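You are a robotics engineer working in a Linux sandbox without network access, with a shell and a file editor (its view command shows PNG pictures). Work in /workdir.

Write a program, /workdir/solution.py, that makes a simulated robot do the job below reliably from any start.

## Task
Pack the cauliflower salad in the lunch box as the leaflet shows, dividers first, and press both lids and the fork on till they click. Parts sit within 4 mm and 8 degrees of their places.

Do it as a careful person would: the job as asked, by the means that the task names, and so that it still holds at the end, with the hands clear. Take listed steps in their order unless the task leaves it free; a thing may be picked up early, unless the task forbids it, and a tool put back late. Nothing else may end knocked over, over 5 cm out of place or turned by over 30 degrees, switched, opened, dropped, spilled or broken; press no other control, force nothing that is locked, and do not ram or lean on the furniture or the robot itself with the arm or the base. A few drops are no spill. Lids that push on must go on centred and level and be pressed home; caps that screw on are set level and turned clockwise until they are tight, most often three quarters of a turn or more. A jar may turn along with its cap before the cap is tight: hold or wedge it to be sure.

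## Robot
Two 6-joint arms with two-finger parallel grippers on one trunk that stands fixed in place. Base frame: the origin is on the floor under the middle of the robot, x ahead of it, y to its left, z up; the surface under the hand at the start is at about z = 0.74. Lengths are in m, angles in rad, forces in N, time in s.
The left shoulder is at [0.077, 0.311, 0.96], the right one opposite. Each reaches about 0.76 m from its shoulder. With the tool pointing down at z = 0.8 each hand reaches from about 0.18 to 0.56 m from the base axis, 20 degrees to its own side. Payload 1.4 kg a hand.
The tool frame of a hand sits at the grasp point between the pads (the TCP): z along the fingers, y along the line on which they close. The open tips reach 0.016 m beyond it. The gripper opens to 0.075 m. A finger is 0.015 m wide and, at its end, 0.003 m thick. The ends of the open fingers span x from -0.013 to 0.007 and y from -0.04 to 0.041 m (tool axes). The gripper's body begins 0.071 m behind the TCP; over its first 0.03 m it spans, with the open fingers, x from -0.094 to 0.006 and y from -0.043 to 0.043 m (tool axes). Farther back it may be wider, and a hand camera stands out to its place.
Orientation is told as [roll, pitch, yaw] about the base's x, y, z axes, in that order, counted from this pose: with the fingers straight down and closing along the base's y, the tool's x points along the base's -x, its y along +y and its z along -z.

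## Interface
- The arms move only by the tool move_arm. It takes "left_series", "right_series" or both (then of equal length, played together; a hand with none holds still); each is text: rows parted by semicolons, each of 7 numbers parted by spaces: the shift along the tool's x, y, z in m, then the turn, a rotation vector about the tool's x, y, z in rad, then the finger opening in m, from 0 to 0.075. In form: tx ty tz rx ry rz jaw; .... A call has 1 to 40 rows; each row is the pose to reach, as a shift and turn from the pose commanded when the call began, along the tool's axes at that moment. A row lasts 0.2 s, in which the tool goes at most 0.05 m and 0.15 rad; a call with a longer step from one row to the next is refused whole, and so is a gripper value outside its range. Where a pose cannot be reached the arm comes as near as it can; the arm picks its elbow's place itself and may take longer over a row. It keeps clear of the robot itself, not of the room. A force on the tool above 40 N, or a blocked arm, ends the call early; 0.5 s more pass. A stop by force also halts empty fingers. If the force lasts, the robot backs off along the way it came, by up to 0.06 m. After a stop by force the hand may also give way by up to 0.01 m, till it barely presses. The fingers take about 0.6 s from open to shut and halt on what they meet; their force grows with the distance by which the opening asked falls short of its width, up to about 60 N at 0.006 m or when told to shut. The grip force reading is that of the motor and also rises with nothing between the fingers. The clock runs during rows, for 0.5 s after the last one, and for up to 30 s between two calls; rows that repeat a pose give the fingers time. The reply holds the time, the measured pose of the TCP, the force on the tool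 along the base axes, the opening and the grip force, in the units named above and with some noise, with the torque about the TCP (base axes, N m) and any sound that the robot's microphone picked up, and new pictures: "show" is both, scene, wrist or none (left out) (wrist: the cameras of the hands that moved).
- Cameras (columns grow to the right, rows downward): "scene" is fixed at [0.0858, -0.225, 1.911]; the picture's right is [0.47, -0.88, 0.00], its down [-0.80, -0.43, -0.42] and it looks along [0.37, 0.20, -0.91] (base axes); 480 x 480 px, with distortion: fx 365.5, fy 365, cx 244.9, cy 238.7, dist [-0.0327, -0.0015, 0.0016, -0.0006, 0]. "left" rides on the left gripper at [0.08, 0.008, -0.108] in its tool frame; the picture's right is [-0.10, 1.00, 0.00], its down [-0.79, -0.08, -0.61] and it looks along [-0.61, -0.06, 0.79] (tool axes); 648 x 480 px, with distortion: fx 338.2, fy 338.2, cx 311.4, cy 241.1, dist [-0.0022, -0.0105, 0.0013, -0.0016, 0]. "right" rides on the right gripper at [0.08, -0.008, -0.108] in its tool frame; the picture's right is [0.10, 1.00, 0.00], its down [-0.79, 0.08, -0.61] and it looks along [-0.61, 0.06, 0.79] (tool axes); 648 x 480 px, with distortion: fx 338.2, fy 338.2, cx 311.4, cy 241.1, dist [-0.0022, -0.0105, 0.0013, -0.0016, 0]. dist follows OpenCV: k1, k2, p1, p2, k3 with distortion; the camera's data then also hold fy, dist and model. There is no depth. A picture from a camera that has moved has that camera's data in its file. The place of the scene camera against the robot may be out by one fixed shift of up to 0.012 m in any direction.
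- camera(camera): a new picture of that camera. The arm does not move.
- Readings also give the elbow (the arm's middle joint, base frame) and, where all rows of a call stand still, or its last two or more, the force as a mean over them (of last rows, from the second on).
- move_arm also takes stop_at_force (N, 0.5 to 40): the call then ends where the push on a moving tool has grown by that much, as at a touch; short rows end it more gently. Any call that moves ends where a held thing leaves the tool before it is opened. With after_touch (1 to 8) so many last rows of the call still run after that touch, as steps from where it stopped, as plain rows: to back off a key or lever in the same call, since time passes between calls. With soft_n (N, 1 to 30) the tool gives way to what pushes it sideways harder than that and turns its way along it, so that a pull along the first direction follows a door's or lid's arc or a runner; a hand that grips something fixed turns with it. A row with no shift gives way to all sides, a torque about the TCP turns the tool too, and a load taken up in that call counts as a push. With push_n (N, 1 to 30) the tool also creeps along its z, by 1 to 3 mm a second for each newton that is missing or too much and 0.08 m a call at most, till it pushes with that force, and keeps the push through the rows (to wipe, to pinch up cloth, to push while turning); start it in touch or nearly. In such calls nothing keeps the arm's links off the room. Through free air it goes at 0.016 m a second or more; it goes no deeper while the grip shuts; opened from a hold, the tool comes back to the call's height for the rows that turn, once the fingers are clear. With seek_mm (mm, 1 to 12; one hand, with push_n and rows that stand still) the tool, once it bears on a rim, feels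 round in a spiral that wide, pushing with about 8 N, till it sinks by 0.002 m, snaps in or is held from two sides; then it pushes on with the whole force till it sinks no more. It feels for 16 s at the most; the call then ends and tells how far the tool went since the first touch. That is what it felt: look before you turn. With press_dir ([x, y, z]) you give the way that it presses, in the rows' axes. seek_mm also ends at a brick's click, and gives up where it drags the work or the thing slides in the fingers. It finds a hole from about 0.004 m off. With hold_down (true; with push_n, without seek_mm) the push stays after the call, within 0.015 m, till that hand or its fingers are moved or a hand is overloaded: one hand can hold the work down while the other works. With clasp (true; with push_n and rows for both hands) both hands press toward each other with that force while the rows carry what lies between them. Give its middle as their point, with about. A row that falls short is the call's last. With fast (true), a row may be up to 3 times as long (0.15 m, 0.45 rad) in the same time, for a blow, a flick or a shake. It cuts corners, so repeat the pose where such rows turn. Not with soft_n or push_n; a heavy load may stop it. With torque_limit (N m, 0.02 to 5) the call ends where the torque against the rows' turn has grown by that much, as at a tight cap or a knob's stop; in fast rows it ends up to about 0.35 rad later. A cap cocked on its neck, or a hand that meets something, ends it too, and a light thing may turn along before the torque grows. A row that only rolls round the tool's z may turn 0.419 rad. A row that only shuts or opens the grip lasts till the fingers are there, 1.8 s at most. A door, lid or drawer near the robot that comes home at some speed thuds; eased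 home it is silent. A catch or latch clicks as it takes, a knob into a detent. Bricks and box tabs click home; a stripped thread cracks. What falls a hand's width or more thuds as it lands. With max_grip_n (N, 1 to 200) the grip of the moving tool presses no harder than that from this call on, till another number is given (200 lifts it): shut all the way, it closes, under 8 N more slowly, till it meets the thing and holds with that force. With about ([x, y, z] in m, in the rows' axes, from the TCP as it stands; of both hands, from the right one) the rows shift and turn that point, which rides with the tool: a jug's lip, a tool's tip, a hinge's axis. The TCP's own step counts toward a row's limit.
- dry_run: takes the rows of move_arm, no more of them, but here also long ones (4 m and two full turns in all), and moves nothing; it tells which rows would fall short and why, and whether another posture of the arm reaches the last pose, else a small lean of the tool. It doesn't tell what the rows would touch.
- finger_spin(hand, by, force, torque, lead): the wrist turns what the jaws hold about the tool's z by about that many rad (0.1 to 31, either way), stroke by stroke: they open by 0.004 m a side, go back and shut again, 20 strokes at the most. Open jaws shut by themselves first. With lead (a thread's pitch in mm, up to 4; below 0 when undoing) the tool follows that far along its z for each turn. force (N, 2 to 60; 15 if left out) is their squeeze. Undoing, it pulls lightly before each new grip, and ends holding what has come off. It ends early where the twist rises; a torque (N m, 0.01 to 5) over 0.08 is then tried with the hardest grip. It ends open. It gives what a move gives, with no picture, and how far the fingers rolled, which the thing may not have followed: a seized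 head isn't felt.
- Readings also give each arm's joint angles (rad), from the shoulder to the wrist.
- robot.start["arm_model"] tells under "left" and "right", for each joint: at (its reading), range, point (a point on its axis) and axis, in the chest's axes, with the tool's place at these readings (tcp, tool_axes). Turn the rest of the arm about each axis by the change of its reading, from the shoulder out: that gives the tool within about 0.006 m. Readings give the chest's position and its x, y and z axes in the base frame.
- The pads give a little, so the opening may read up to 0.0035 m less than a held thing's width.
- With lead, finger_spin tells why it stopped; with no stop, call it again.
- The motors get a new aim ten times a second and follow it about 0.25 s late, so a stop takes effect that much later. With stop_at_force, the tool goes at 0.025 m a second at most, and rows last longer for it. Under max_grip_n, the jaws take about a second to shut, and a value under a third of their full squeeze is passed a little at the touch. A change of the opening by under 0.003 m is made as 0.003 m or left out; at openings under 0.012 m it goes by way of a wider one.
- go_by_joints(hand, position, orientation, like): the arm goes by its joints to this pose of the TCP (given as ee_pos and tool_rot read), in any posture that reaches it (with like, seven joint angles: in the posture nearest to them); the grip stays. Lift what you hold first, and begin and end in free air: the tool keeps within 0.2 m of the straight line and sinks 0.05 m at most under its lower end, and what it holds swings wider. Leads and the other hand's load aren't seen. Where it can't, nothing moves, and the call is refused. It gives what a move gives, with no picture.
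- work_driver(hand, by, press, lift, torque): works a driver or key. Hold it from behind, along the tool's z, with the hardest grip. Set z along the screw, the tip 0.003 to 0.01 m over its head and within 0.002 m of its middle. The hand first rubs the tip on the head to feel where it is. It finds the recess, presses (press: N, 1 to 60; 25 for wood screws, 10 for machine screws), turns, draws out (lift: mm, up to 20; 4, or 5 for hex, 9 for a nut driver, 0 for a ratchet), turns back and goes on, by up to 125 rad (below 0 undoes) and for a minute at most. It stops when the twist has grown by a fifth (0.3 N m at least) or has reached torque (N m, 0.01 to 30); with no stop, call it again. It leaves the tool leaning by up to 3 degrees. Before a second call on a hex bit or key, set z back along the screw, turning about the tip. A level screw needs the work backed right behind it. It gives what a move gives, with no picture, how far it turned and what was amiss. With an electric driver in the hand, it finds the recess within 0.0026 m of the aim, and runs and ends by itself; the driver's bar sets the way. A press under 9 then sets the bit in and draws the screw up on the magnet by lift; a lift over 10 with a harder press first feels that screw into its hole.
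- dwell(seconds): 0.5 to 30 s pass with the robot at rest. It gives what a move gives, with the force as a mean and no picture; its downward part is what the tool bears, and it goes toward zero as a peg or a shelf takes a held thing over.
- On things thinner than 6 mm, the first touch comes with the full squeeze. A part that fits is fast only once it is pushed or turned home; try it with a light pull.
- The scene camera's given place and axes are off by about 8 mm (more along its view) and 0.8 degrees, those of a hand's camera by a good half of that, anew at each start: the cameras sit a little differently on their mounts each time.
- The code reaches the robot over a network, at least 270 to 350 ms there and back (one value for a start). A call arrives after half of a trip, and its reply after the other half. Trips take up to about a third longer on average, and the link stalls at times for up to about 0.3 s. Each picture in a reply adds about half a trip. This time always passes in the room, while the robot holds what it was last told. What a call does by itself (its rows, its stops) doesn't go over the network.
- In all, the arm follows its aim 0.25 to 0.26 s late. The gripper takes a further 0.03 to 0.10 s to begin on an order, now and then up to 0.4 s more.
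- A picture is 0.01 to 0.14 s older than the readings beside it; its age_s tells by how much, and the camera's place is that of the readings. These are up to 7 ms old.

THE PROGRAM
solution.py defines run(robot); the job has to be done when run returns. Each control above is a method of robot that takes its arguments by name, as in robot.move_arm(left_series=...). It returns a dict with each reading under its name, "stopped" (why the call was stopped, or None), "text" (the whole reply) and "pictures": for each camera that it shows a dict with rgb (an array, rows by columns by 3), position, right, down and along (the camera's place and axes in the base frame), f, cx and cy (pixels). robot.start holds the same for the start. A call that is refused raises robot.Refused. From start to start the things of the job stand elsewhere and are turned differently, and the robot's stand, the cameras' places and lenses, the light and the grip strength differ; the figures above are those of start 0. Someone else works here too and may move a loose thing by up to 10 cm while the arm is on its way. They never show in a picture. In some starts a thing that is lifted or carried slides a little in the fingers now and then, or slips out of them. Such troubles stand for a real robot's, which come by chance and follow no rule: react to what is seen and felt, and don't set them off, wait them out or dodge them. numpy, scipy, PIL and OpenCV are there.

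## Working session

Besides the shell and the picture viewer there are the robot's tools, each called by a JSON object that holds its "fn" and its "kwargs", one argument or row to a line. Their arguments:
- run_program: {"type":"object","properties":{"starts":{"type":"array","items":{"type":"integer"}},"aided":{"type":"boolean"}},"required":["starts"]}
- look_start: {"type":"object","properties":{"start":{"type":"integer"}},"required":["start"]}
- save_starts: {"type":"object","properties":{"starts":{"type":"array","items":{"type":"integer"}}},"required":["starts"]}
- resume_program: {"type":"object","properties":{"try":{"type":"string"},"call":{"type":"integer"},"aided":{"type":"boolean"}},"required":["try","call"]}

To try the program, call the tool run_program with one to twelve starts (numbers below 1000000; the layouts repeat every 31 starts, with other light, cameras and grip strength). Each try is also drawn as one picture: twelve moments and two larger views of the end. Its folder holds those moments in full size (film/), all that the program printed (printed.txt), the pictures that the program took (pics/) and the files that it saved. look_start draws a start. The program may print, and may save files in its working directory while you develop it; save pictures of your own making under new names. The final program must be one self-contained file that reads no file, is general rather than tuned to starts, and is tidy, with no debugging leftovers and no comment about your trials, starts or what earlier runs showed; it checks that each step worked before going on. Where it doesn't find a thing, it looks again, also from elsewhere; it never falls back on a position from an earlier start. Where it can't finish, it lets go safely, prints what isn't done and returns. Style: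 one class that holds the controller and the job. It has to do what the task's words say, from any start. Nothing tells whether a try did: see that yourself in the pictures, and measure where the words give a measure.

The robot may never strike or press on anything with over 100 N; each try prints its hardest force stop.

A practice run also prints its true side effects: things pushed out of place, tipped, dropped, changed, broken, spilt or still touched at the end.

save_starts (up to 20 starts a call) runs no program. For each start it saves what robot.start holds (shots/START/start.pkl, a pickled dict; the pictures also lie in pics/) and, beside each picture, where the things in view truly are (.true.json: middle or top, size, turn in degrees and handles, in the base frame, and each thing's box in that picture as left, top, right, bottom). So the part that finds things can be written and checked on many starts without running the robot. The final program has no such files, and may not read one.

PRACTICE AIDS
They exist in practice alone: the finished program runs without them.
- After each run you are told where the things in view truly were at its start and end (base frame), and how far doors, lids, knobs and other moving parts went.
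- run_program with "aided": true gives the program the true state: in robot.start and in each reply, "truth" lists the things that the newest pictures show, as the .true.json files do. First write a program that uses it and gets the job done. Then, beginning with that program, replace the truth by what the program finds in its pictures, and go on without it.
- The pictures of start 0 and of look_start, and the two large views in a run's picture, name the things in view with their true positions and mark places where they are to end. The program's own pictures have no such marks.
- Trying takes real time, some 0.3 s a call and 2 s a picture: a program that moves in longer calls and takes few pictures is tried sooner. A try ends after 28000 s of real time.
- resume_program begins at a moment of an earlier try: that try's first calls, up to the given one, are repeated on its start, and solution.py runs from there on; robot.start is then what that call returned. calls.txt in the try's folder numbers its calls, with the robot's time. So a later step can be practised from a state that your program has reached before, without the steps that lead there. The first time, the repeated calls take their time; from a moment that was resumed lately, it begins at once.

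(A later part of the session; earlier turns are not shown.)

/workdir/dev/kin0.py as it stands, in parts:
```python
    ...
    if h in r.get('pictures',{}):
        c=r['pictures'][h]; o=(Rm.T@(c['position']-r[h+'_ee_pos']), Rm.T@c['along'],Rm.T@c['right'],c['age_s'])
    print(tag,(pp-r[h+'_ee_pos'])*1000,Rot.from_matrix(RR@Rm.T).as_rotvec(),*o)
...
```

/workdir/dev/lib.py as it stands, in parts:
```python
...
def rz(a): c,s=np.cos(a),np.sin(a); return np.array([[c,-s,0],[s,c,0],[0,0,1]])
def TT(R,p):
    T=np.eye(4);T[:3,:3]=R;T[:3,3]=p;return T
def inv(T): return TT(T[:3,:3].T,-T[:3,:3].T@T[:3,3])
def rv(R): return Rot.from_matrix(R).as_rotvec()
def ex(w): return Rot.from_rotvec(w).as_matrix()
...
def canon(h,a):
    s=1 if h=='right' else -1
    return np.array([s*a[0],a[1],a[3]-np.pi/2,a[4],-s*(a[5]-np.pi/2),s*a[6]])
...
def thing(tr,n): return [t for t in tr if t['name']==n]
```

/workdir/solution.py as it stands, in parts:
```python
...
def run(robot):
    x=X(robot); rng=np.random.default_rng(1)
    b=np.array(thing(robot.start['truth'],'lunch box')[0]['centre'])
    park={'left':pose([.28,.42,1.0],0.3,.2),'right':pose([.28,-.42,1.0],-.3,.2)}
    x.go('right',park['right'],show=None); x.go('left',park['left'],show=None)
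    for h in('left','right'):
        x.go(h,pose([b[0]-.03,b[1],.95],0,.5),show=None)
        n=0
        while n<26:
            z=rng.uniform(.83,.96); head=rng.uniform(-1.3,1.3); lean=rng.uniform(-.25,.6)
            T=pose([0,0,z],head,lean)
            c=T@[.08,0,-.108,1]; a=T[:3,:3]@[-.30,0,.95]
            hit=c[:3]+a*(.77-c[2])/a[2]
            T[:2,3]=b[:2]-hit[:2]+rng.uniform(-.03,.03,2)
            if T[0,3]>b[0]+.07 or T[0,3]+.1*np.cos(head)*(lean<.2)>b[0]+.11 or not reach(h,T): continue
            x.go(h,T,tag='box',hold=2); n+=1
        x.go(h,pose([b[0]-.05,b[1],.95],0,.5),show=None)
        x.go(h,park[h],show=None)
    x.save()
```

View /workdir/dev/a.png

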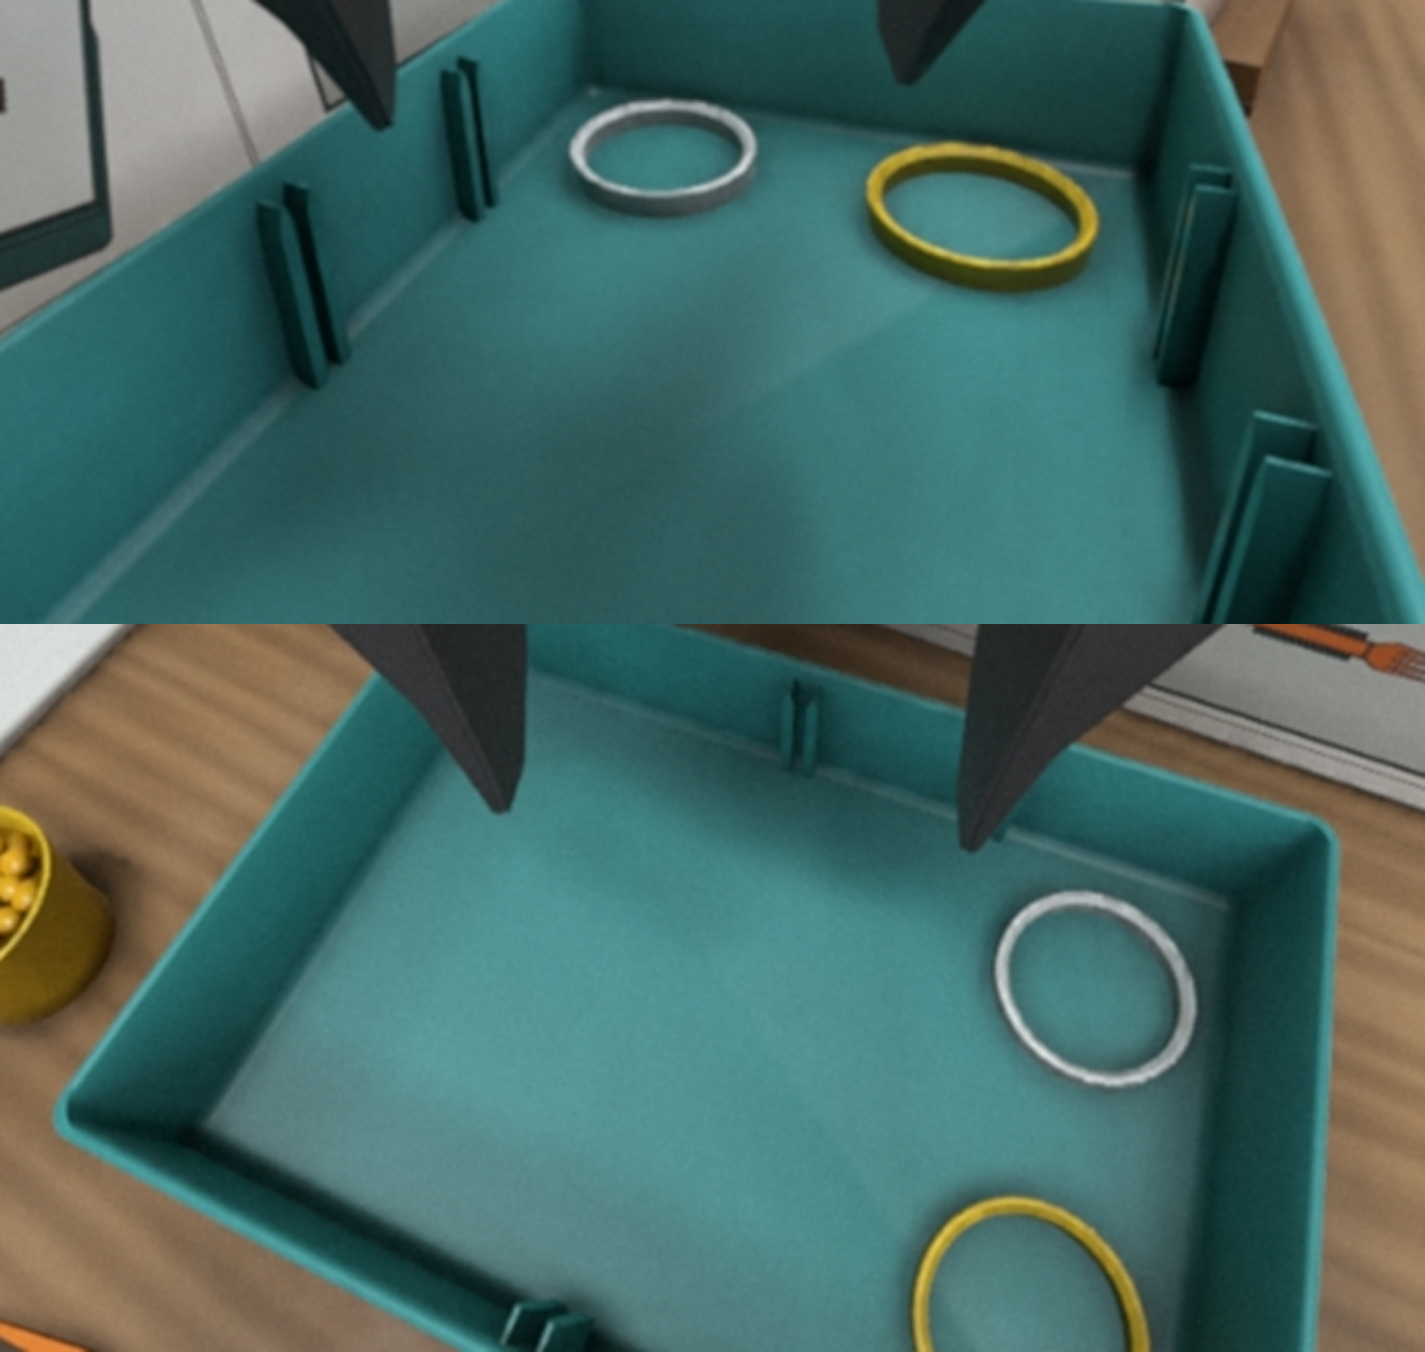

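```bash
cd /workdir; cat > dev/vis.py <<'EOF'
from lib import *
class View:
    def __init__(s,pic):
        s.rgb=pic['rgb'];s.im=s.rgb.astype(np.float32)
        s.f=np.array([pic['f'],pic.get('fy',pic['f'])]);s.c=np.array([pic['cx'],pic['cy']]);s.k=np.array(pic.get('dist',np.zeros(5)))
        R=np.array([pic['right'],pic['down'],pic['along']]).T
        u,_,v=np.linalg.svd(R); s.T0=TT(u@v,pic['position']); s.T=s.T0.copy()
    def pc(s,Q):
        z=np.maximum(Q[...,2],1e-3);x=Q[...,0]/z;y=Q[...,1]/z;r=np.minimum(x*x+y*y,2.5);k=s.k
        g=1+r*(k[0]+r*(k[1]+r*k[4]))
        return np.stack([x*g+2*k[2]*x*y+k[3]*(r+2*x*x),y*g+k[2]*(r+2*y*y)+2*k[3]*x*y],-1)*s.f+s.c
    def proj(s,P,T=None):
        T=s.T if T is None else T
        return s.pc((P-T[:3,3])@T[:3,:3])
    def rayc(s,uv):
        K=np.array([[s.f[0],0,s.c[0]],[0,s.f[1],s.c[1]],[0,0,1]])
        xy=cv2.undistortPoints(np.asarray(uv,float).reshape(-1,1,2),K,s.k).reshape(-1,2)
        return np.c_[xy,np.ones(len(xy))]
    def ray(s,uv): return s.rayc(uv)@s.T[:3,:3].T
    def onz(s,uv,z):
        d=s.ray(uv);return s.T[:3,3]+d*((z-s.T[2,3])/d[:,2])[:,None]
def samp(im,uv): return cv2.remap(im,uv[...,0].astype(np.float32),uv[...,1].astype(np.float32),cv2.INTER_LINEAR,borderMode=cv2.BORDER_REPLICATE)
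def edges(v,score,uv,n,w,block=None):
    """offset along n (outward) where score falls"""
    t=np.arange(-w-4,w+4.01,.5);G=uv[:,None]+t[None,:,None]*n[:,None]
    S=samp(score,G);C=samp(v.im,G)
    H,W=score.shape
    bad=(G[...,0]<1)|(G[...,0]>W-2)|(G[...,1]<1)|(G[...,1]>H-2)
    if block is not None: bad|=samp(block,G)>0
    k=np.r_[np.ones(4),0,-np.ones(4)]/4
    D=cv2.filter2D(S,-1,k[None].astype(np.float32),borderType=cv2.BORDER_REPLICATE)
    bad=cv2.dilate(bad.astype(np.uint8),np.ones((1,11),np.uint8))>0
    D[bad]=0;D[:,:8]=0;D[:,-8:]=0
    i=np.argmax(np.minimum(D,.8)*(1-.3*np.abs(t)/(w+4))+.05*D,1);a=np.arange(len(i));ok=D[a,i]>.45
    i=np.clip(i,8,len(t)-9)
    P=C[a[:,None],i[:,None]+np.arange(-5,6)]
    ci=P[:,:2].mean(1);co=P[:,-2:].mean(1);d=ci-co
    al=np.clip(((P-co[:,None])*d[:,None]).sum(-1)/((d*d).sum(-1)[:,None]+1e-6),0,1)
    return t[i]+(al.sum(1)-5.5)*.5,ok
def tealscore(v):
    im=cv2.GaussianBlur(v.im,(0,0),.7);r,g,b=im[...,0],im[...,1],im[...,2]
    return np.clip(((np.minimum(g,b*1.1)-r)/(g+12)-.10)/.16,0,1).astype(np.float32)
def fingermask(v):
    im=cv2.GaussianBlur(v.im,(0,0),1.2)
    m=((im.max(2)<95)&(im.max(2)-im.min(2)<14)).astype(np.uint8)
    m=cv2.morphologyEx(m,cv2.MORPH_OPEN,np.ones((3,3),np.uint8))
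    n,l=cv2.connectedComponents(m);ids=np.unique(l[-5:,200:450]);m=np.isin(l,ids[ids>0]).astype(np.uint8)
    return cv2.dilate(m,np.ones((5,5),np.uint8))
# box frame: x to the far wall, y to the left, z up from the table
G0=dict(hx=.081,hy=.118,h=.05,rc=.005,e=.0012,eb=.003, wx=.037,wy=-.083,wi=.022,wo=.025,yx=-.037,yy=-.083,yi=.023,yo=.026,rh=.008,fl=.003)
def boxmodel(c,g):
    P=[];N=[];K=[];D=[]
    hx,hy,h=g['hx'],g['hy'],g['h']
    vis={}
    for ax,sg in((0,1),(0,-1),(1,1),(1,-1)):
        o=np.zeros(3);o[ax]=sg;d=np.zeros(3);d[1-ax]=1;half=(hx,hy)[ax];ln=(hx,hy)[1-ax]-.008
        front=c@o>half;vis[ax,sg]=front
        t=np.linspace(-1,1,(40,28)[ax])*ln;e=g['eb'] if front else g['e']
        p=o*(half-e)+[0,0,e if front else h-e]+t[:,None]*d
        n=np.cross(p-c,d);n/=np.linalg.norm(n,axis=1)[:,None];n*=np.sign(n@(o+[0,0,-1 if front else 1]))[:,None]
        P.append(p+e*n);N.append(n);D.append(np.tile(d,(len(t),1)));K+=[1 if front else 0]*len(t)
    for sx in(1,-1):
        for sy in(1,-1):
            if vis[0,sx]!=vis[1,sy]:
                z=np.linspace(.008,h-.005,10);r=g['rc'];p=np.c_[np.full(10,sx*(hx-r)),np.full(10,sy*(hy-r)),z]
                n=np.cross(p-c,[0,0,1]);n/=np.linalg.norm(n,axis=1)[:,None];n*=np.sign(n@[sx,sy,0])[:,None]
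                P.append(p+r*n);N.append(n);D.append(np.tile([0,0,1.],(10,1)));K+=[2]*10
    for k in'wy':
        a=np.arange(24)*np.pi/12;u=np.c_[np.cos(a),np.sin(a),0*a];d=np.c_[-np.sin(a),np.cos(a),0*a];m=np.array([g[k+'x'],g[k+'y'],0])
        for r,sg in((g[k+'o'],1),(g[k+'i'],-1)):
            p=m+r*u;front=((c-p)*u).sum(1)*sg>0;p[:,2]=np.where(front,g['fl'],g['rh'])
            P.append(p);N.append(u*sg);D.append(d);K+=list(np.where(front,4,3))
    P=np.vstack(P);K=np.array(K)
    s=(h-P[:,2])/(c[2]-P[:,2]);Q=P+s[:,None]*(c-P)
    ok=(K<3)|((np.abs(Q[:,0])<hx-.006)&(np.abs(Q[:,1])<hy-.006))
    return P,np.vstack(N),np.vstack(D),K,ok
def normals(v,T,P,N,D):
    uv=v.proj(P,T);t=v.proj(P+D*1e-4,T)-uv;n=np.c_[t[:,1],-t[:,0]];n/=np.linalg.norm(n,axis=1)[:,None]+1e-12
    n*=np.sign(((v.proj(P+N*1e-4,T)-uv)*n).sum(1))[:,None];return uv,n
def upd(T,x):
    c=T[:3,3];return TT(ex(x[3:])@T[:3,:3],c+x[:3])
def fitbox(v,T,g=G0,sched=(60,50,40,25,15,8,5,3,3),rings=True):
    sc=tealscore(v);blk=fingermask(v);Tp=T.copy()
    for w in sched:
        P,N,D,K,ok=boxmodel(T[:3,3],g);uv,n=normals(v,T,P,N,D)
        off,o=edges(v,sc,uv,n,w,blk);
        if rings and w<10:
            o2=K>=3;off[o2],o[o2]=edges(v,1-sc,uv[o2],n[o2],w,blk)
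        else: o&=K<3
        ok&=o&(((P-T[:3,3])@T[:3,2])>.03)
        tg=uv+off[:,None]*n;wk=np.array([1,.4,1,1,.4])[K]
        for it in range(4):
            r=((v.proj(P,T)-tg)*n).sum(1)
            J=np.stack([((v.proj(P,upd(T,e*1e-5))-v.proj(P,T))*n).sum(1)/1e-5 for e in np.eye(6)],1)
            sg=max(w/6,.5);W=ok*wk**2/(1+(r/sg)**2)/sg**2
            Pr=np.diag(1/np.array([.015]*3+[.07]*3)**2)*(10 if w>10 else 1);e=np.r_[T[:3,3]-Tp[:3,3],rv(T[:3,:3]@Tp[:3,:3].T)]
            H=J.T@(J*W[:,None])+Pr;T=upd(T,-np.linalg.solve(H,J.T@(W*r)+Pr@e))
    return T,dict(tg=tg,n=n,ok=ok,K=K,r=r,H=H,c=T[:3,3])
def draw(v,uv,ok=None,sc=2,col=(255,0,255),im=None):
    if im is None: im=cv2.resize(v.rgb,None,fx=sc,fy=sc,interpolation=cv2.INTER_CUBIC)
    for i,p in enumerate(uv):
        if np.abs(p).max()<2000: cv2.circle(im,tuple(np.round((p+.5)*sc-.5).astype(int)),1,col if ok is None or ok[i] else (255,255,0),-1)
    return im
def sheet(ims,cols,path='dev/a.png',flip=True):
    ims=[i[::-1,::-1] if flip else i for i in ims];ims+=[ims[0]*0]*(-len(ims)%cols)
    cv2.imwrite(path,np.vstack([np.hstack(ims[r:r+cols]) for r in range(0,len(ims),cols)])[...,::-1])
def boxpose(tr):
    t=thing(tr,'lunch box')[0];return TT(rz(np.radians(t['yaw']+90)),[*t['centre'][:2],.74])
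EOF
cat > dev/t3.py <<'EOF'
import sys;sys.path.insert(0,'/workdir/dev')
from vis import *
out={}
for st in(4,9,11):
    L=[l for l in pickle.load(open(f'runs/004_start{st}/log.pkl','rb')) if l[0]=='box']
    B=boxpose(L[0][3]['truth']);ims=[];out[st]=[]
    for l in L:
        v=View(l[3]['pictures'][l[1]]);T,i=fitbox(v,inv(B)@v.T0,rings=False)
        out[st].append(T);Tw=B@T
        if st==4 and len(ims)<8 or len(ims)%13==0: print(st,l[1],(Tw[:3,3]-v.T0[:3,3])*1000,np.degrees(rv(Tw[:3,:3]@v.T0[:3,:3].T)),i['ok'].sum(),np.median(np.abs(i['r'][i['ok']])).round(2))
        ims.append(draw(v,v.proj(boxmodel(T[:3,3],G0)[0],T),i['ok'],1))
    if st==4: sheet([ims[k] for k in(1,2,8,21,29,30)],3)
pickle.dump(out,open('dev/poses0.pkl','wb'))
EOF
python3 dev/t3.py
```

```text
4 left [ -0.6921  -7.9376 -13.9349] [-2.177  -3.3647  0.5496] 88 0.22
4 left [ -2.5867 -17.6287 -11.3274] [-0.6886 -3.7284  1.1892] 88 0.07
4 left [  0.7568  -4.0133 -10.3062] [-2.4634 -2.9238  0.6361] 100 0.25
4 left [ 0.13   18.7689 -6.0023] [-0.8893 -1.2474  0.8619] 78 0.05
4 left [  0.0459 -14.3547  -9.8182] [-1.4575 -2.8682  0.5643] 89 0.15
4 left [ 4.121  -5.8252 -7.0351] [-2.1321 -2.5014  0.6077] 72 0.16
4 left [ 1.8389 -1.3001 -4.7588] [-2.6524 -2.8256  0.1291] 62 0.1
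4 left [  6.3563  -2.2879 -10.5922] [-3.1683 -2.3907 -0.5052] 99 0.23
4 left [  0.2881 -12.0826  -8.5357] [-2.1537 -2.5686  0.7292] 93 0.14
4 right [  0.0479 -10.3226   0.5967] [-0.2886  2.139   1.406 ] 100 0.15
4 right [ 0.8098 -4.6886  2.4926] [-0.8667  3.2556  0.265 ] 121 0.18
9 left [ 6.4833 -2.5249  1.2152] [3.0646 1.7045 0.689 ] 97 0.19
9 left [11.1747  0.3349  0.4581] [3.108  1.4171 0.49  ] 71 0.18
9 right [-7.2379 -3.7077  2.9232] [ 3.0461 -1.5784 -0.8638] 114 0.28
9 right [-2.2092 -1.1207  2.9805] [ 2.3369 -0.9048 -1.6252] 87 0.14
11 left [8.1173 2.4539 7.3952] [-0.5692  1.9031  7.1561] 84 0.05
11 left [-7.8502  6.1569  3.1152] [-1.6466  2.2673  6.7483] 90 0.09
11 right [ 6.6517 -8.917  -5.1518] [-4.583   0.2326  2.1115] 96 0.15
11 right [-0.1504 -5.1267 -7.5459] [-3.6135  0.4769  2.7379] 81 0.09
```

View /workdir/dev/a.png

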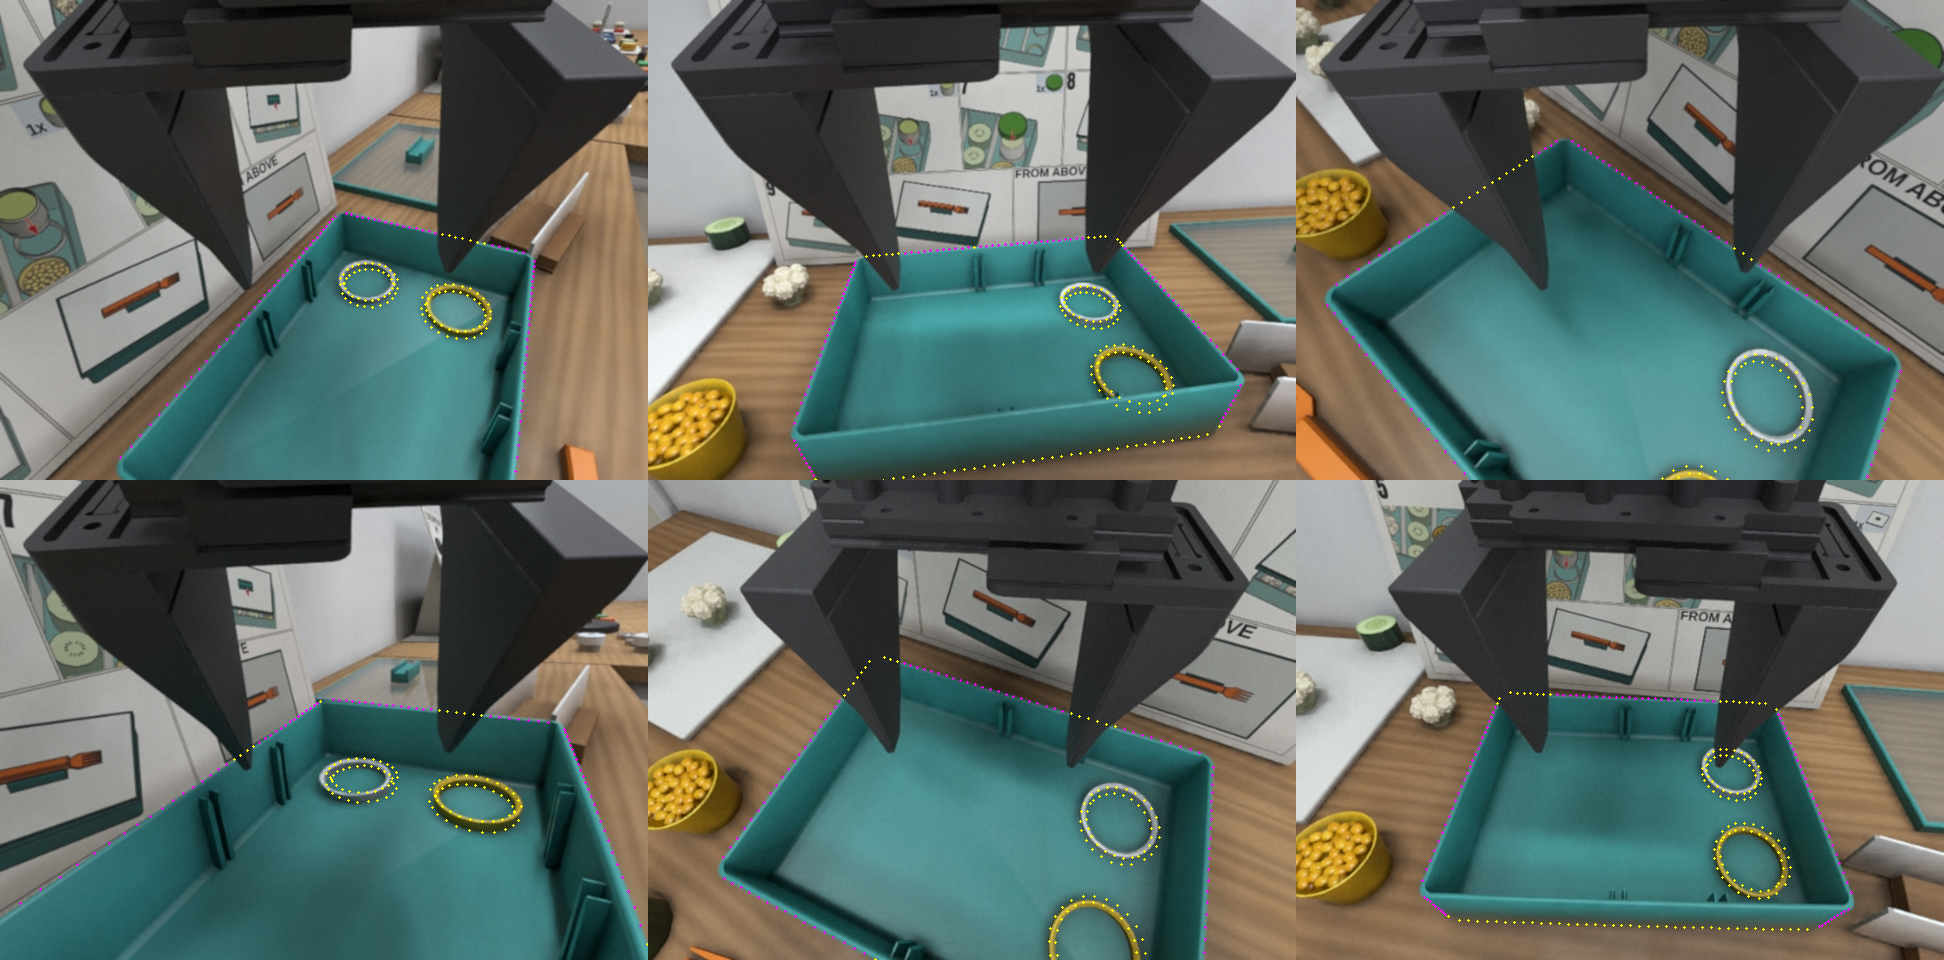

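```bash
cd /workdir; cat > dev/t4.py <<'EOF'
import sys;sys.path.insert(0,'/workdir/dev')
from vis import *
P0=pickle.load(open('dev/poses0.pkl','rb'))
V=[];Ts=[];meta=[]
for st in(4,9,11):
    L=[l for l in pickle.load(open(f'runs/004_start{st}/log.pkl','rb')) if l[0]=='box']
    for l,T in zip(L,P0[st]):
        v=View(l[3]['pictures'][l[1]]);V.append(v);Ts.append(T)
        meta.append(dict(st=st,h=l[1],cmd=l[2],T0=v.T0,B=boxpose(L[0][3]['truth']),tool=TT(rpy(*l[3][l[1]+'_tool_rot']),l[3][l[1]+'_ee_pos']),q=canon(l[1],l[3][l[1]+'_joint angles'])))
g=dict(G0);g.update(wi=.021,wo=.024,yi=.0225,yo=.0255,fl=.004,rh=.009,wx=.038)
keys=['wx','wy','wi','wo','yx','yy','yi','yo','rh','fl','rc','e','hx']
for it in range(5):
    H=np.eye(len(keys))/.003**2;b=np.zeros(len(keys));rs=[];infos=[]
    for k,v in enumerate(V):
        T,i=fitbox(v,Ts[k],g,sched=(9,6,4) if it<2 else (3,3));Ts[k]=T;infos.append(i)
        P=boxmodel(i['c'],g)[0]
        if len(P)!=len(i['n']): continue
        f=lambda P,T:((v.proj(P,T)-i['tg'])*i['n']).sum(1)
        r=f(P,T);W=i['ok']*np.array([1,0,1,1,.4])[i['K']]**2/(1+(r/.7)**2)/.25
        if (i['ok']&(i['K']==0)).sum()<50: continue
        Jp=np.stack([(f(P,upd(T,e*1e-5))-r)/1e-5 for e in np.eye(6)],1)
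        Jg=np.stack([(f(boxmodel(i['c'],{**g,a:g[a]+1e-7})[0],T)-r)/1e-7 for a in keys],1);Jg[np.abs(Jg)>1e4]=0
        A=np.linalg.inv(Jp.T@(Jp*W[:,None])+np.eye(6)*100);Bm=Jg.T@(Jp*W[:,None])
        H+=Jg.T@(Jg*W[:,None])-Bm@A@Bm.T;b+=Jg.T@(W*r)-Bm@A@(Jp.T@(W*r));rs+=list(np.c_[r,i['K']][i['ok']])
    d=-np.linalg.solve(H,b);rs=np.array(rs)
    for a,x in zip(keys,d): g[a]+=x
    print({a:round(float(g[a])*1000,2) for a in keys},[(np.median(rs[rs[:,1]==k,0]).round(2),np.median(np.abs(rs[rs[:,1]==k,0])).round(2)) for k in(0,2,3,4)])
for m,T,i in zip(meta,Ts,infos): m['T']=T;m['H']=i['H']
pickle.dump((g,meta),open('dev/poses1.pkl','wb'))
EOF
sed -i 's/wk=np.array(\[1,.4,1,1,.4\])/wk=np.array([1,.4*(w>10),1,1,.4])/' dev/vis.py; python3 dev/t4.py
```

```text
{'wx': 38.6, 'wy': -81.65, 'wi': 21.68, 'wo': 24.23, 'yx': -38.72, 'yy': -81.54, 'yi': 21.69, 'yo': 24.81, 'rh': 10.48, 'fl': 4.95, 'rc': 8.01, 'e': 2.23, 'hx': 81.29} [(np.float64(0.01), np.float64(0.14)), (np.float64(0.07), np.float64(0.27)), (np.float64(-0.3), np.float64(1.33)), (np.float64(0.84), np.float64(1.99))]
{'wx': 38.67, 'wy': -81.34, 'wi': 21.78, 'wo': 24.4, 'yx': -39.08, 'yy': -81.23, 'yi': 21.54, 'yo': 24.72, 'rh': 11.18, 'fl': 5.54, 'rc': 8.73, 'e': 1.69, 'hx': 81.35} [(np.float64(0.01), np.float64(0.15)), (np.float64(0.11), np.float64(0.25)), (np.float64(-0.1), np.float64(0.36)), (np.float64(0.24), np.float64(0.99))]
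{'wx': 38.7, 'wy': -81.25, 'wi': 21.81, 'wo': 24.45, 'yx': -39.16, 'yy': -81.13, 'yi': 21.48, 'yo': 24.72, 'rh': 11.47, 'fl': 5.81, 'rc': 8.96, 'e': 1.31, 'hx': 81.36} [(np.float64(0.0), np.float64(0.13)), (np.float64(0.07), np.float64(0.23)), (np.float64(-0.05), np.float64(0.23)), (np.float64(0.27), np.float64(0.83))]
{'wx': 38.71, 'wy': -81.22, 'wi': 21.82, 'wo': 24.46, 'yx': -39.19, 'yy': -81.09, 'yi': 21.46, 'yo': 24.73, 'rh': 11.6, 'fl': 5.92, 'rc': 9.01, 'e': 1.08, 'hx': 81.36} [(np.float64(0.0), np.float64(0.13)), (np.float64(0.05), np.float64(0.24)), (np.float64(-0.04), np.float64(0.22)), (np.float64(0.28), np.float64(0.78))]
{'wx': 38.71, 'wy': -81.21, 'wi': 21.82, 'wo': 24.46, 'yx': -39.21, 'yy': -81.07, 'yi': 21.45, 'yo': 24.73, 'rh': 11.65, 'fl': 5.95, 'rc': 9.02, 'e': 0.99, 'hx': 81.37} [(np.float64(0.0), np.float64(0.13)), (np.float64(0.04), np.float64(0.24)), (np.float64(-0.04), np.float64(0.22)), (np.float64(0.3), np.float64(0.75))]
```

```bash
cd /workdir; cat > dev/t5.py <<'EOF'
import sys;sys.path.insert(0,'/workdir/dev')
from vis import *
from scipy.optimize import least_squares
g,meta=pickle.load(open('dev/poses1.pkl','rb'))
def grav(h,q):
    T,P,A=fk(h,q,True)
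    ms=[(1.2,(P[1]+P[2])/2,1),(1.0,(P[2]+P[3])/2,2),(.45,(P[3]+P[4])/2,3),(.4,P[4],4),(.7,(T@[-.04,0,-.1,1])[:3],5)]
    return np.array([sum(np.cross(c-P[j],[0,0,-9.81*m])@A[j] for m,c,k in ms if k>=j) for j in range(6)])
def run(mode,verbose=True):
  for st in(4,9,11):
   for h in('left','right'):
    M=[m for m in meta if m['st']==st and m['h']==h]
    Mt=np.mean([inv(m['tool'])@m['T0'] for m in M],0);u,_,vv=np.linalg.svd(Mt[:3,:3]);Mt[:3,:3]=u@vv
    for i,m in enumerate(M):
        m['qq']=ik(h,m['T0']@inv(Mt)); 
        if m['qq'] is None: m['qq']=m['q']
        m['tau']=grav(h,m['qq']);m['lag']=ik(h,m['cmd'])-m['qq']
        m['dir']=np.sign(m['qq']-M[i-1]['qq']) if i else np.zeros(6)
        m['L']=np.linalg.cholesky(np.linalg.inv(np.linalg.inv(m['H'])*2+np.diag([.0002**2]*3+[.0007**2]*3))).T
    def pred(x,m):
        q=m['qq']+x[:6]
        if 'g' in mode: q=q+x[15:21]*m['tau']
        if 'd' in mode: q=q+x[21:27]*m['dir']
        if 's' in mode: q=q+x[27:33]*np.tanh(m['tau']/.05)
        if 'k' in mode: q=q+x[33:39]*m['qq']
        F=fk(h,q)
        if 'b' in mode:
            o=np.array([.06,SY[h],.92]);F=TT(ex(x[42:45]),o+x[39:42])@TT(np.eye(3),-o)@F
        return inv(m['B']@TT(rz(x[14]),[x[12],x[13],0]))@F@Mt@TT(ex(x[9:12]),x[6:9])
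    def err(x,m):
        T=pred(x,m);return np.r_[T[:3,3]-m['T'][:3,3],rv(T[:3,:3]@m['T'][:3,:3].T)]
    sg=np.r_[[.05]*6,[.005]*3,[.01]*3,.0004,.0004,.004,[.02]*6,[.02]*6,[.02]*6,[.02]*6,[.005]*3,[.01]*3]
    f=lambda x:np.r_[np.concatenate([m['L']@err(x,m) for m in M]),x/sg]
    r=least_squares(f,np.zeros(45),loss='soft_l1',f_scale=2,x_scale=sg);x=r.x
    E=[];
    for m in M:
        D=pred(x,m)@inv(Mt);D0=m['T']@inv(Mt);E.append(np.r_[(D[:3,3]-D0[:3,3])*1000,np.degrees(rv(D[:3,:3]@D0[:3,:3].T))])
    print(mode,st,h,'cost %.0f'%r.cost,'medabs',np.median(np.abs(E),0).round(2))
    if verbose:
        print('   off',np.degrees(x[:6]).round(2),'mount',(x[6:9]*1000).round(1),np.degrees(x[9:12]).round(2))
        print('   g',np.degrees(x[15:21]).round(2),'d',np.degrees(x[21:27]).round(2),'s',np.degrees(x[27:33]).round(2),'k',(x[33:39]*100).round(1),'b',(x[39:42]*1000).round(1),np.degrees(x[42:]).round(2))
if __name__=='__main__':
    for m in sys.argv[1:]: run(m)
EOF
time python3 dev/t5.py o gdskb
```

```text
o 4 left cost 536 medabs [0.91 0.76 0.56 0.11 0.24 0.13]
   off [-0.67 -0.29  0.18 -3.11  1.22 -0.62] mount [ 5.5  0.3 12. ] [ 0.44 -0.23 -0.39]
   g [0. 0. 0. 0. 0. 0.] d [0. 0. 0. 0. 0. 0.] s [0. 0. 0. 0. 0. 0.] k [0. 0. 0. 0. 0. 0.] b [0. 0. 0.] [0. 0. 0.]
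o 4 right cost 398 medabs [0.37 0.52 0.84 0.15 0.21 0.17]
   off [-0.91 -0.66  1.43  1.38  1.71 -2.63] mount [-0.5  1.1 -0.8] [ 0.15 -0.09 -0.18]
   g [0. 0. 0. 0. 0. 0.] d [0. 0. 0. 0. 0. 0.] s [0. 0. 0. 0. 0. 0.] k [0. 0. 0. 0. 0. 0.] b [0. 0. 0.] [0. 0. 0.]
o 9 left cost 433 medabs [1.07 0.98 0.84 0.14 0.26 0.09]
   off [ 0.49 -0.62  1.02  2.7   1.03  0.18] mount [-0.5  2.   8.6] [ 0.49 -0.21 -0.12]
   g [0. 0. 0. 0. 0. 0.] d [0. 0. 0. 0. 0. 0.] s [0. 0. 0. 0. 0. 0.] k [0. 0. 0. 0. 0. 0.] b [0. 0. 0.] [0. 0. 0.]
o 9 right cost 371 medabs [0.48 0.91 0.81 0.26 0.2  0.09]
   off [-0.7  -0.54  0.65 -2.24  1.38  0.95] mount [-5.7  3.9 -2.6] [-0.27  0.13  0.34]
   g [0. 0. 0. 0. 0. 0.] d [0. 0. 0. 0. 0. 0.] s [0. 0. 0. 0. 0. 0.] k [0. 0. 0. 0. 0. 0.] b [0. 0. 0.] [0. 0. 0.]
o 11 left cost 327 medabs [0.67 0.79 0.59 0.2  0.26 0.16]
   off [ 1.38 -0.29  0.98 -0.34 -1.29 -6.21] mount [ 5.8  0.4 -7.4] [0.04 0.6  0.02]
   g [0. 0. 0. 0. 0. 0.] d [0. 0. 0. 0. 0. 0.] s [0. 0. 0. 0. 0. 0.] k [0. 0. 0. 0. 0. 0.] b [0. 0. 0.] [0. 0. 0.]
o 11 right cost 522 medabs [0.9  0.56 0.92 0.14 0.4  0.11]
   off [ 0.36 -0.42  1.53  1.97 -2.17 -1.8 ] mount [ 0.1  1.6 -0.5] [ 0.11 -0.09 -0.16]
   g [0. 0. 0. 0. 0. 0.] d [0. 0. 0. 0. 0. 0.] s [0. 0. 0. 0. 0. 0.] k [0. 0. 0. 0. 0. 0.] b [0. 0. 0.] [0. 0. 0.]
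gdskb 4 left cost 292 medabs [0.34 0.59 0.19 0.11 0.14 0.07]
   off [-0.94  1.11 -0.67 -2.7   0.47 -1.09] mount [ 4.8  0.1 13.6] [ 0.56 -0.13 -0.31]
   g [ 0.   -0.07 -0.01 -0.15  0.36 -0.08] d [-0.11 -0.12 -0.16 -0.14 -0.1  -0.16] s [ 0.    0.18 -0.11 -0.13  0.01 -2.1 ] k [-1.1  1.4  0.6 -0.2 -0.3 -0. ] b [-14.6   3.5   2.5] [ 0.28 -1.08 -0.04]
gdskb 4 right cost 170 medabs [0.41 0.33 0.32 0.13 0.15 0.06]
   off [-1.37  1.6  -1.17  2.18  2.43 -1.9 ] mount [-1.1 -0.6 -0.5] [-0.11 -0.1  -0.13]
   g [ 0.   -0.12  0.26 -0.24 -0.16 -0.08] d [-0.15 -0.05  0.   -0.04 -0.09 -0.08] s [-0.    0.25 -0.18  0.16  0.02 -2.25] k [ 0.4  1.5  0.4 -0.2 -0.9  0.1] b [5.2 1.9 0.8] [-0.28 -1.25 -0.05]
gdskb 9 left cost 146 medabs [0.44 0.27 0.24 0.08 0.12 0.07]
   off [-0.14  0.71 -0.21  1.76  0.82 -0.34] mount [0.3 1.6 8.4] [ 0.19 -0.19 -0.17]
   g [-0.    0.02  0.04  0.96 -0.46  0.01] d [-0.17 -0.06  0.1   0.03 -0.17 -0.11] s [-0.    0.11 -0.03  0.44  0.14  0.1 ] k [-0.9  0.2  0.2  0.6 -0.6 -0.1] b [ 9.7 -3.4  4.3] [-0.09 -0.67 -0.01]
gdskb 9 right cost 101 medabs [0.47 0.38 0.21 0.12 0.15 0.06]
   off [ 0.13  0.1  -0.39 -1.75  1.68  1.7 ] mount [-6.1  2.5 -0.4] [-0.29  0.14  0.39]
   g [ 0.    0.07  0.05  0.12  0.05 -0.02] d [-0.14 -0.1  -0.11 -0.1  -0.14 -0.09] s [-0.    0.02 -0.06  0.11  0.02 -0.51] k [-0.2  0.1  0.6 -0.1 -1.3  0. ] b [-7.9 -6.1  1.6] [-0.22 -1.17  0.  ]
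gdskb 11 left cost 135 medabs [0.4  0.63 0.3  0.15 0.11 0.1 ]
   off [ 0.43  0.11  0.34  1.02 -1.72 -6.65] mount [ 6.3  1.1 -7.2] [ 0.01  0.58 -0.02]
   g [ 0.    0.12 -0.18  0.12 -0.36 -0.04] d [-0.12 -0.06 -0.04 -0.11 -0.19 -0.08] s [ 0.    0.02  0.05  0.08 -0.07 -0.95] k [-0.4 -1.1 -0.2 -0.4 -0.8 -0.1] b [ 1.3  6.6 -5.6] [-0.07 -1.19  0.02]
gdskb 11 right cost 155 medabs [0.42 0.38 0.36 0.12 0.21 0.05]
   off [ 0.26 -0.55 -0.37  3.51 -1.24 -2.01] mount [-1.1  1.1  0.3] [-0.07  0.14  0.05]
   g [ 0.    0.21  0.   -0.2   0.67 -0.09] d [-0.17 -0.11  0.01 -0.09 -0.13 -0.08] s [-0.   -0.09 -0.06  0.07 -0.07 -3.15] k [-0.1 -1.9  0.4 -0.5  0.  -0. ] b [12.7  2.5 -1.3] [-0.66 -0.91  0.01]
real	0m27.371s
user	0m47.422s
sys	0m0.081s
```

```bash
cd /workdir; export OMP_NUM_THREADS=1 OPENBLAS_NUM_THREADS=1; cat > dev/t6.py <<'EOF'
from t5 import *
for m in sys.argv[1:]: run(m,m in('dgb',))
EOF
(python3 dev/t6.py d dg ds > /tmp/a &  python3 dev/t6.py dk db dgb > /tmp/b; wait); cat /tmp/a /tmp/b | sed 's/s \[0. 0.*k \[0. 0. 0. 0. 0. 0.\]//'
```

```text
d 4 left cost 442 medabs [0.63 0.53 0.57 0.09 0.15 0.08]
d 4 right cost 338 medabs [0.41 0.47 0.67 0.13 0.23 0.11]
d 9 left cost 235 medabs [0.44 0.32 0.32 0.16 0.15 0.09]
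d 9 right cost 258 medabs [0.35 0.61 0.53 0.12 0.17 0.05]
d 11 left cost 221 medabs [0.5  0.69 0.61 0.25 0.2  0.1 ]
d 11 right cost 406 medabs [0.77 0.47 0.53 0.14 0.24 0.05]
dg 4 left cost 433 medabs [0.56 0.68 0.6  0.11 0.14 0.07]
dg 4 right cost 286 medabs [0.43 0.55 0.57 0.23 0.18 0.1 ]
dg 9 left cost 212 medabs [0.49 0.33 0.26 0.13 0.14 0.1 ]
dg 9 right cost 206 medabs [0.56 0.5  0.51 0.11 0.18 0.06]
dg 11 left cost 204 medabs [0.61 0.68 0.58 0.3  0.19 0.1 ]
dg 11 right cost 391 medabs [0.62 0.55 0.56 0.17 0.25 0.06]
ds 4 left cost 434 medabs [0.54 0.55 0.55 0.1  0.18 0.06]
ds 4 right cost 313 medabs [0.43 0.56 0.66 0.14 0.2  0.15]
ds 9 left cost 227 medabs [0.46 0.33 0.3  0.17 0.15 0.09]
ds 9 right cost 226 medabs [0.35 0.52 0.52 0.11 0.12 0.06]
ds 11 left cost 203 medabs [0.58 0.78 0.54 0.24 0.14 0.11]
ds 11 right cost 373 medabs [0.62 0.54 0.64 0.15 0.21 0.06]
dk 4 left cost 424 medabs [0.57 0.77 0.59 0.12 0.17 0.11]
dk 4 right cost 276 medabs [0.37 0.47 0.53 0.18 0.17 0.11]
dk 9 left cost 208 medabs [0.29 0.55 0.28 0.17 0.16 0.08]
dk 9 right cost 203 medabs [0.57 0.5  0.53 0.17 0.21 0.08]
dk 11 left cost 212 medabs [0.59 0.68 0.62 0.28 0.2  0.09]
dk 11 right cost 370 medabs [0.63 0.67 0.66 0.18 0.26 0.1 ]
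db 4 left cost 326 medabs [0.56 0.56 0.37 0.1  0.19 0.06]
db 4 right cost 211 medabs [0.49 0.32 0.41 0.14 0.2  0.08]
db 9 left cost 166 medabs [0.44 0.3  0.27 0.12 0.12 0.07]
db 9 right cost 132 medabs [0.48 0.38 0.3  0.11 0.19 0.09]
db 11 left cost 155 medabs [0.32 0.62 0.31 0.16 0.17 0.08]
db 11 right cost 183 medabs [0.5  0.44 0.48 0.12 0.17 0.08]
dgb 4 left cost 314 medabs [0.44 0.62 0.27 0.11 0.17 0.08]
   off [-0.49  0.16  1.56 -3.28  0.55 -1.06] mount [ 4.9 -0.9 14.6] [ 0.48 -0.08 -0.27]
   g [ 0.    0.04 -0.33  0.44  0.77 -0.1 ] d [-0.13 -0.08 -0.1  -0.12 -0.12 -0.15] s [ 0. -0. -0. -0.  0.  0.] k [-0. -0. -0.  0. -0. -0.] b [-13.2   2.    2.5] [ 0.14 -0.98 -0.02]
dgb 4 right cost 197 medabs [0.38 0.32 0.46 0.14 0.2  0.07]
   off [-1.41  0.36 -0.12  2.03  2.46 -2.08] mount [-1.4 -0.  -1.2] [-0.08 -0.07 -0.1 ]
   g [ 0.    0.    0.06  0.65  0.68 -0.14] d [-0.13 -0.05  0.01 -0.06 -0.09 -0.05] s [ 0.  0. -0. -0. -0. -0.] k [ 0.  0.  0. -0.  0.  0.] b [ 4.9  3.5 -0.7] [-0.58 -0.85 -0.06]
dgb 9 left cost 154 medabs [0.4  0.3  0.25 0.1  0.13 0.07]
   off [ 0.3   0.09  0.18  2.82  0.85 -0.24] mount [0.2 1.8 8.2] [ 0.31 -0.21 -0.17]
   g [-0.    0.05 -0.01  0.63  0.59  0.02] d [-0.19 -0.07  0.1   0.04 -0.18 -0.12] s [ 0. -0. -0.  0.  0. -0.] k [-0.  0.  0.  0. -0.  0.] b [10.1 -4.5  1.5] [-0.15 -0.63  0.01]
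dgb 9 right cost 115 medabs [0.49 0.38 0.26 0.13 0.14 0.06]
   off [ 0.   -0.2   1.04 -2.17  1.7   1.63] mount [-6.1  2.9 -1.2] [-0.27  0.14  0.4 ]
   g [-0.    0.06 -0.15  0.79  1.35 -0.04] d [-0.15 -0.1  -0.09 -0.08 -0.14 -0.08] s [-0.  0.  0. -0.  0. -0.] k [ 0. -0. -0. -0.  0.  0.] b [-7.1 -5.1  1.6] [-0.35 -0.95 -0.  ]
dgb 11 left cost 145 medabs [0.43 0.53 0.29 0.16 0.13 0.09]
   off [ 0.57  0.34  0.41  0.66 -1.69 -6.65] mount [ 6.2  0.3 -6.5] [0.01 0.61 0.01]
   g [ 0.    0.05 -0.11  0.48  0.44 -0.01] d [-0.13 -0.06 -0.04 -0.12 -0.19 -0.09] s [ 0. -0. -0. -0.  0.  0.] k [-0.  0.  0. -0. -0.  0.] b [ 2.1  6.1 -4.4] [-0.19 -1.25  0.02]
dgb 11 right cost 177 medabs [0.52 0.47 0.5  0.15 0.18 0.07]
   off [ 0.33  0.26  0.19  2.46 -1.18 -1.92] mount [-0.9  0.5  1. ] [-0.07  0.1   0.02]
   g [ 0.    0.02  0.02  0.43  0.29 -0.24] d [-0.17 -0.11  0.03 -0.1  -0.13 -0.07] s [ 0. -0.  0.  0.  0. -0.] k [-0. -0. -0.  0. -0. -0.] b [13.8  2.5  2.1] [-0.77 -0.91  0.01]
```

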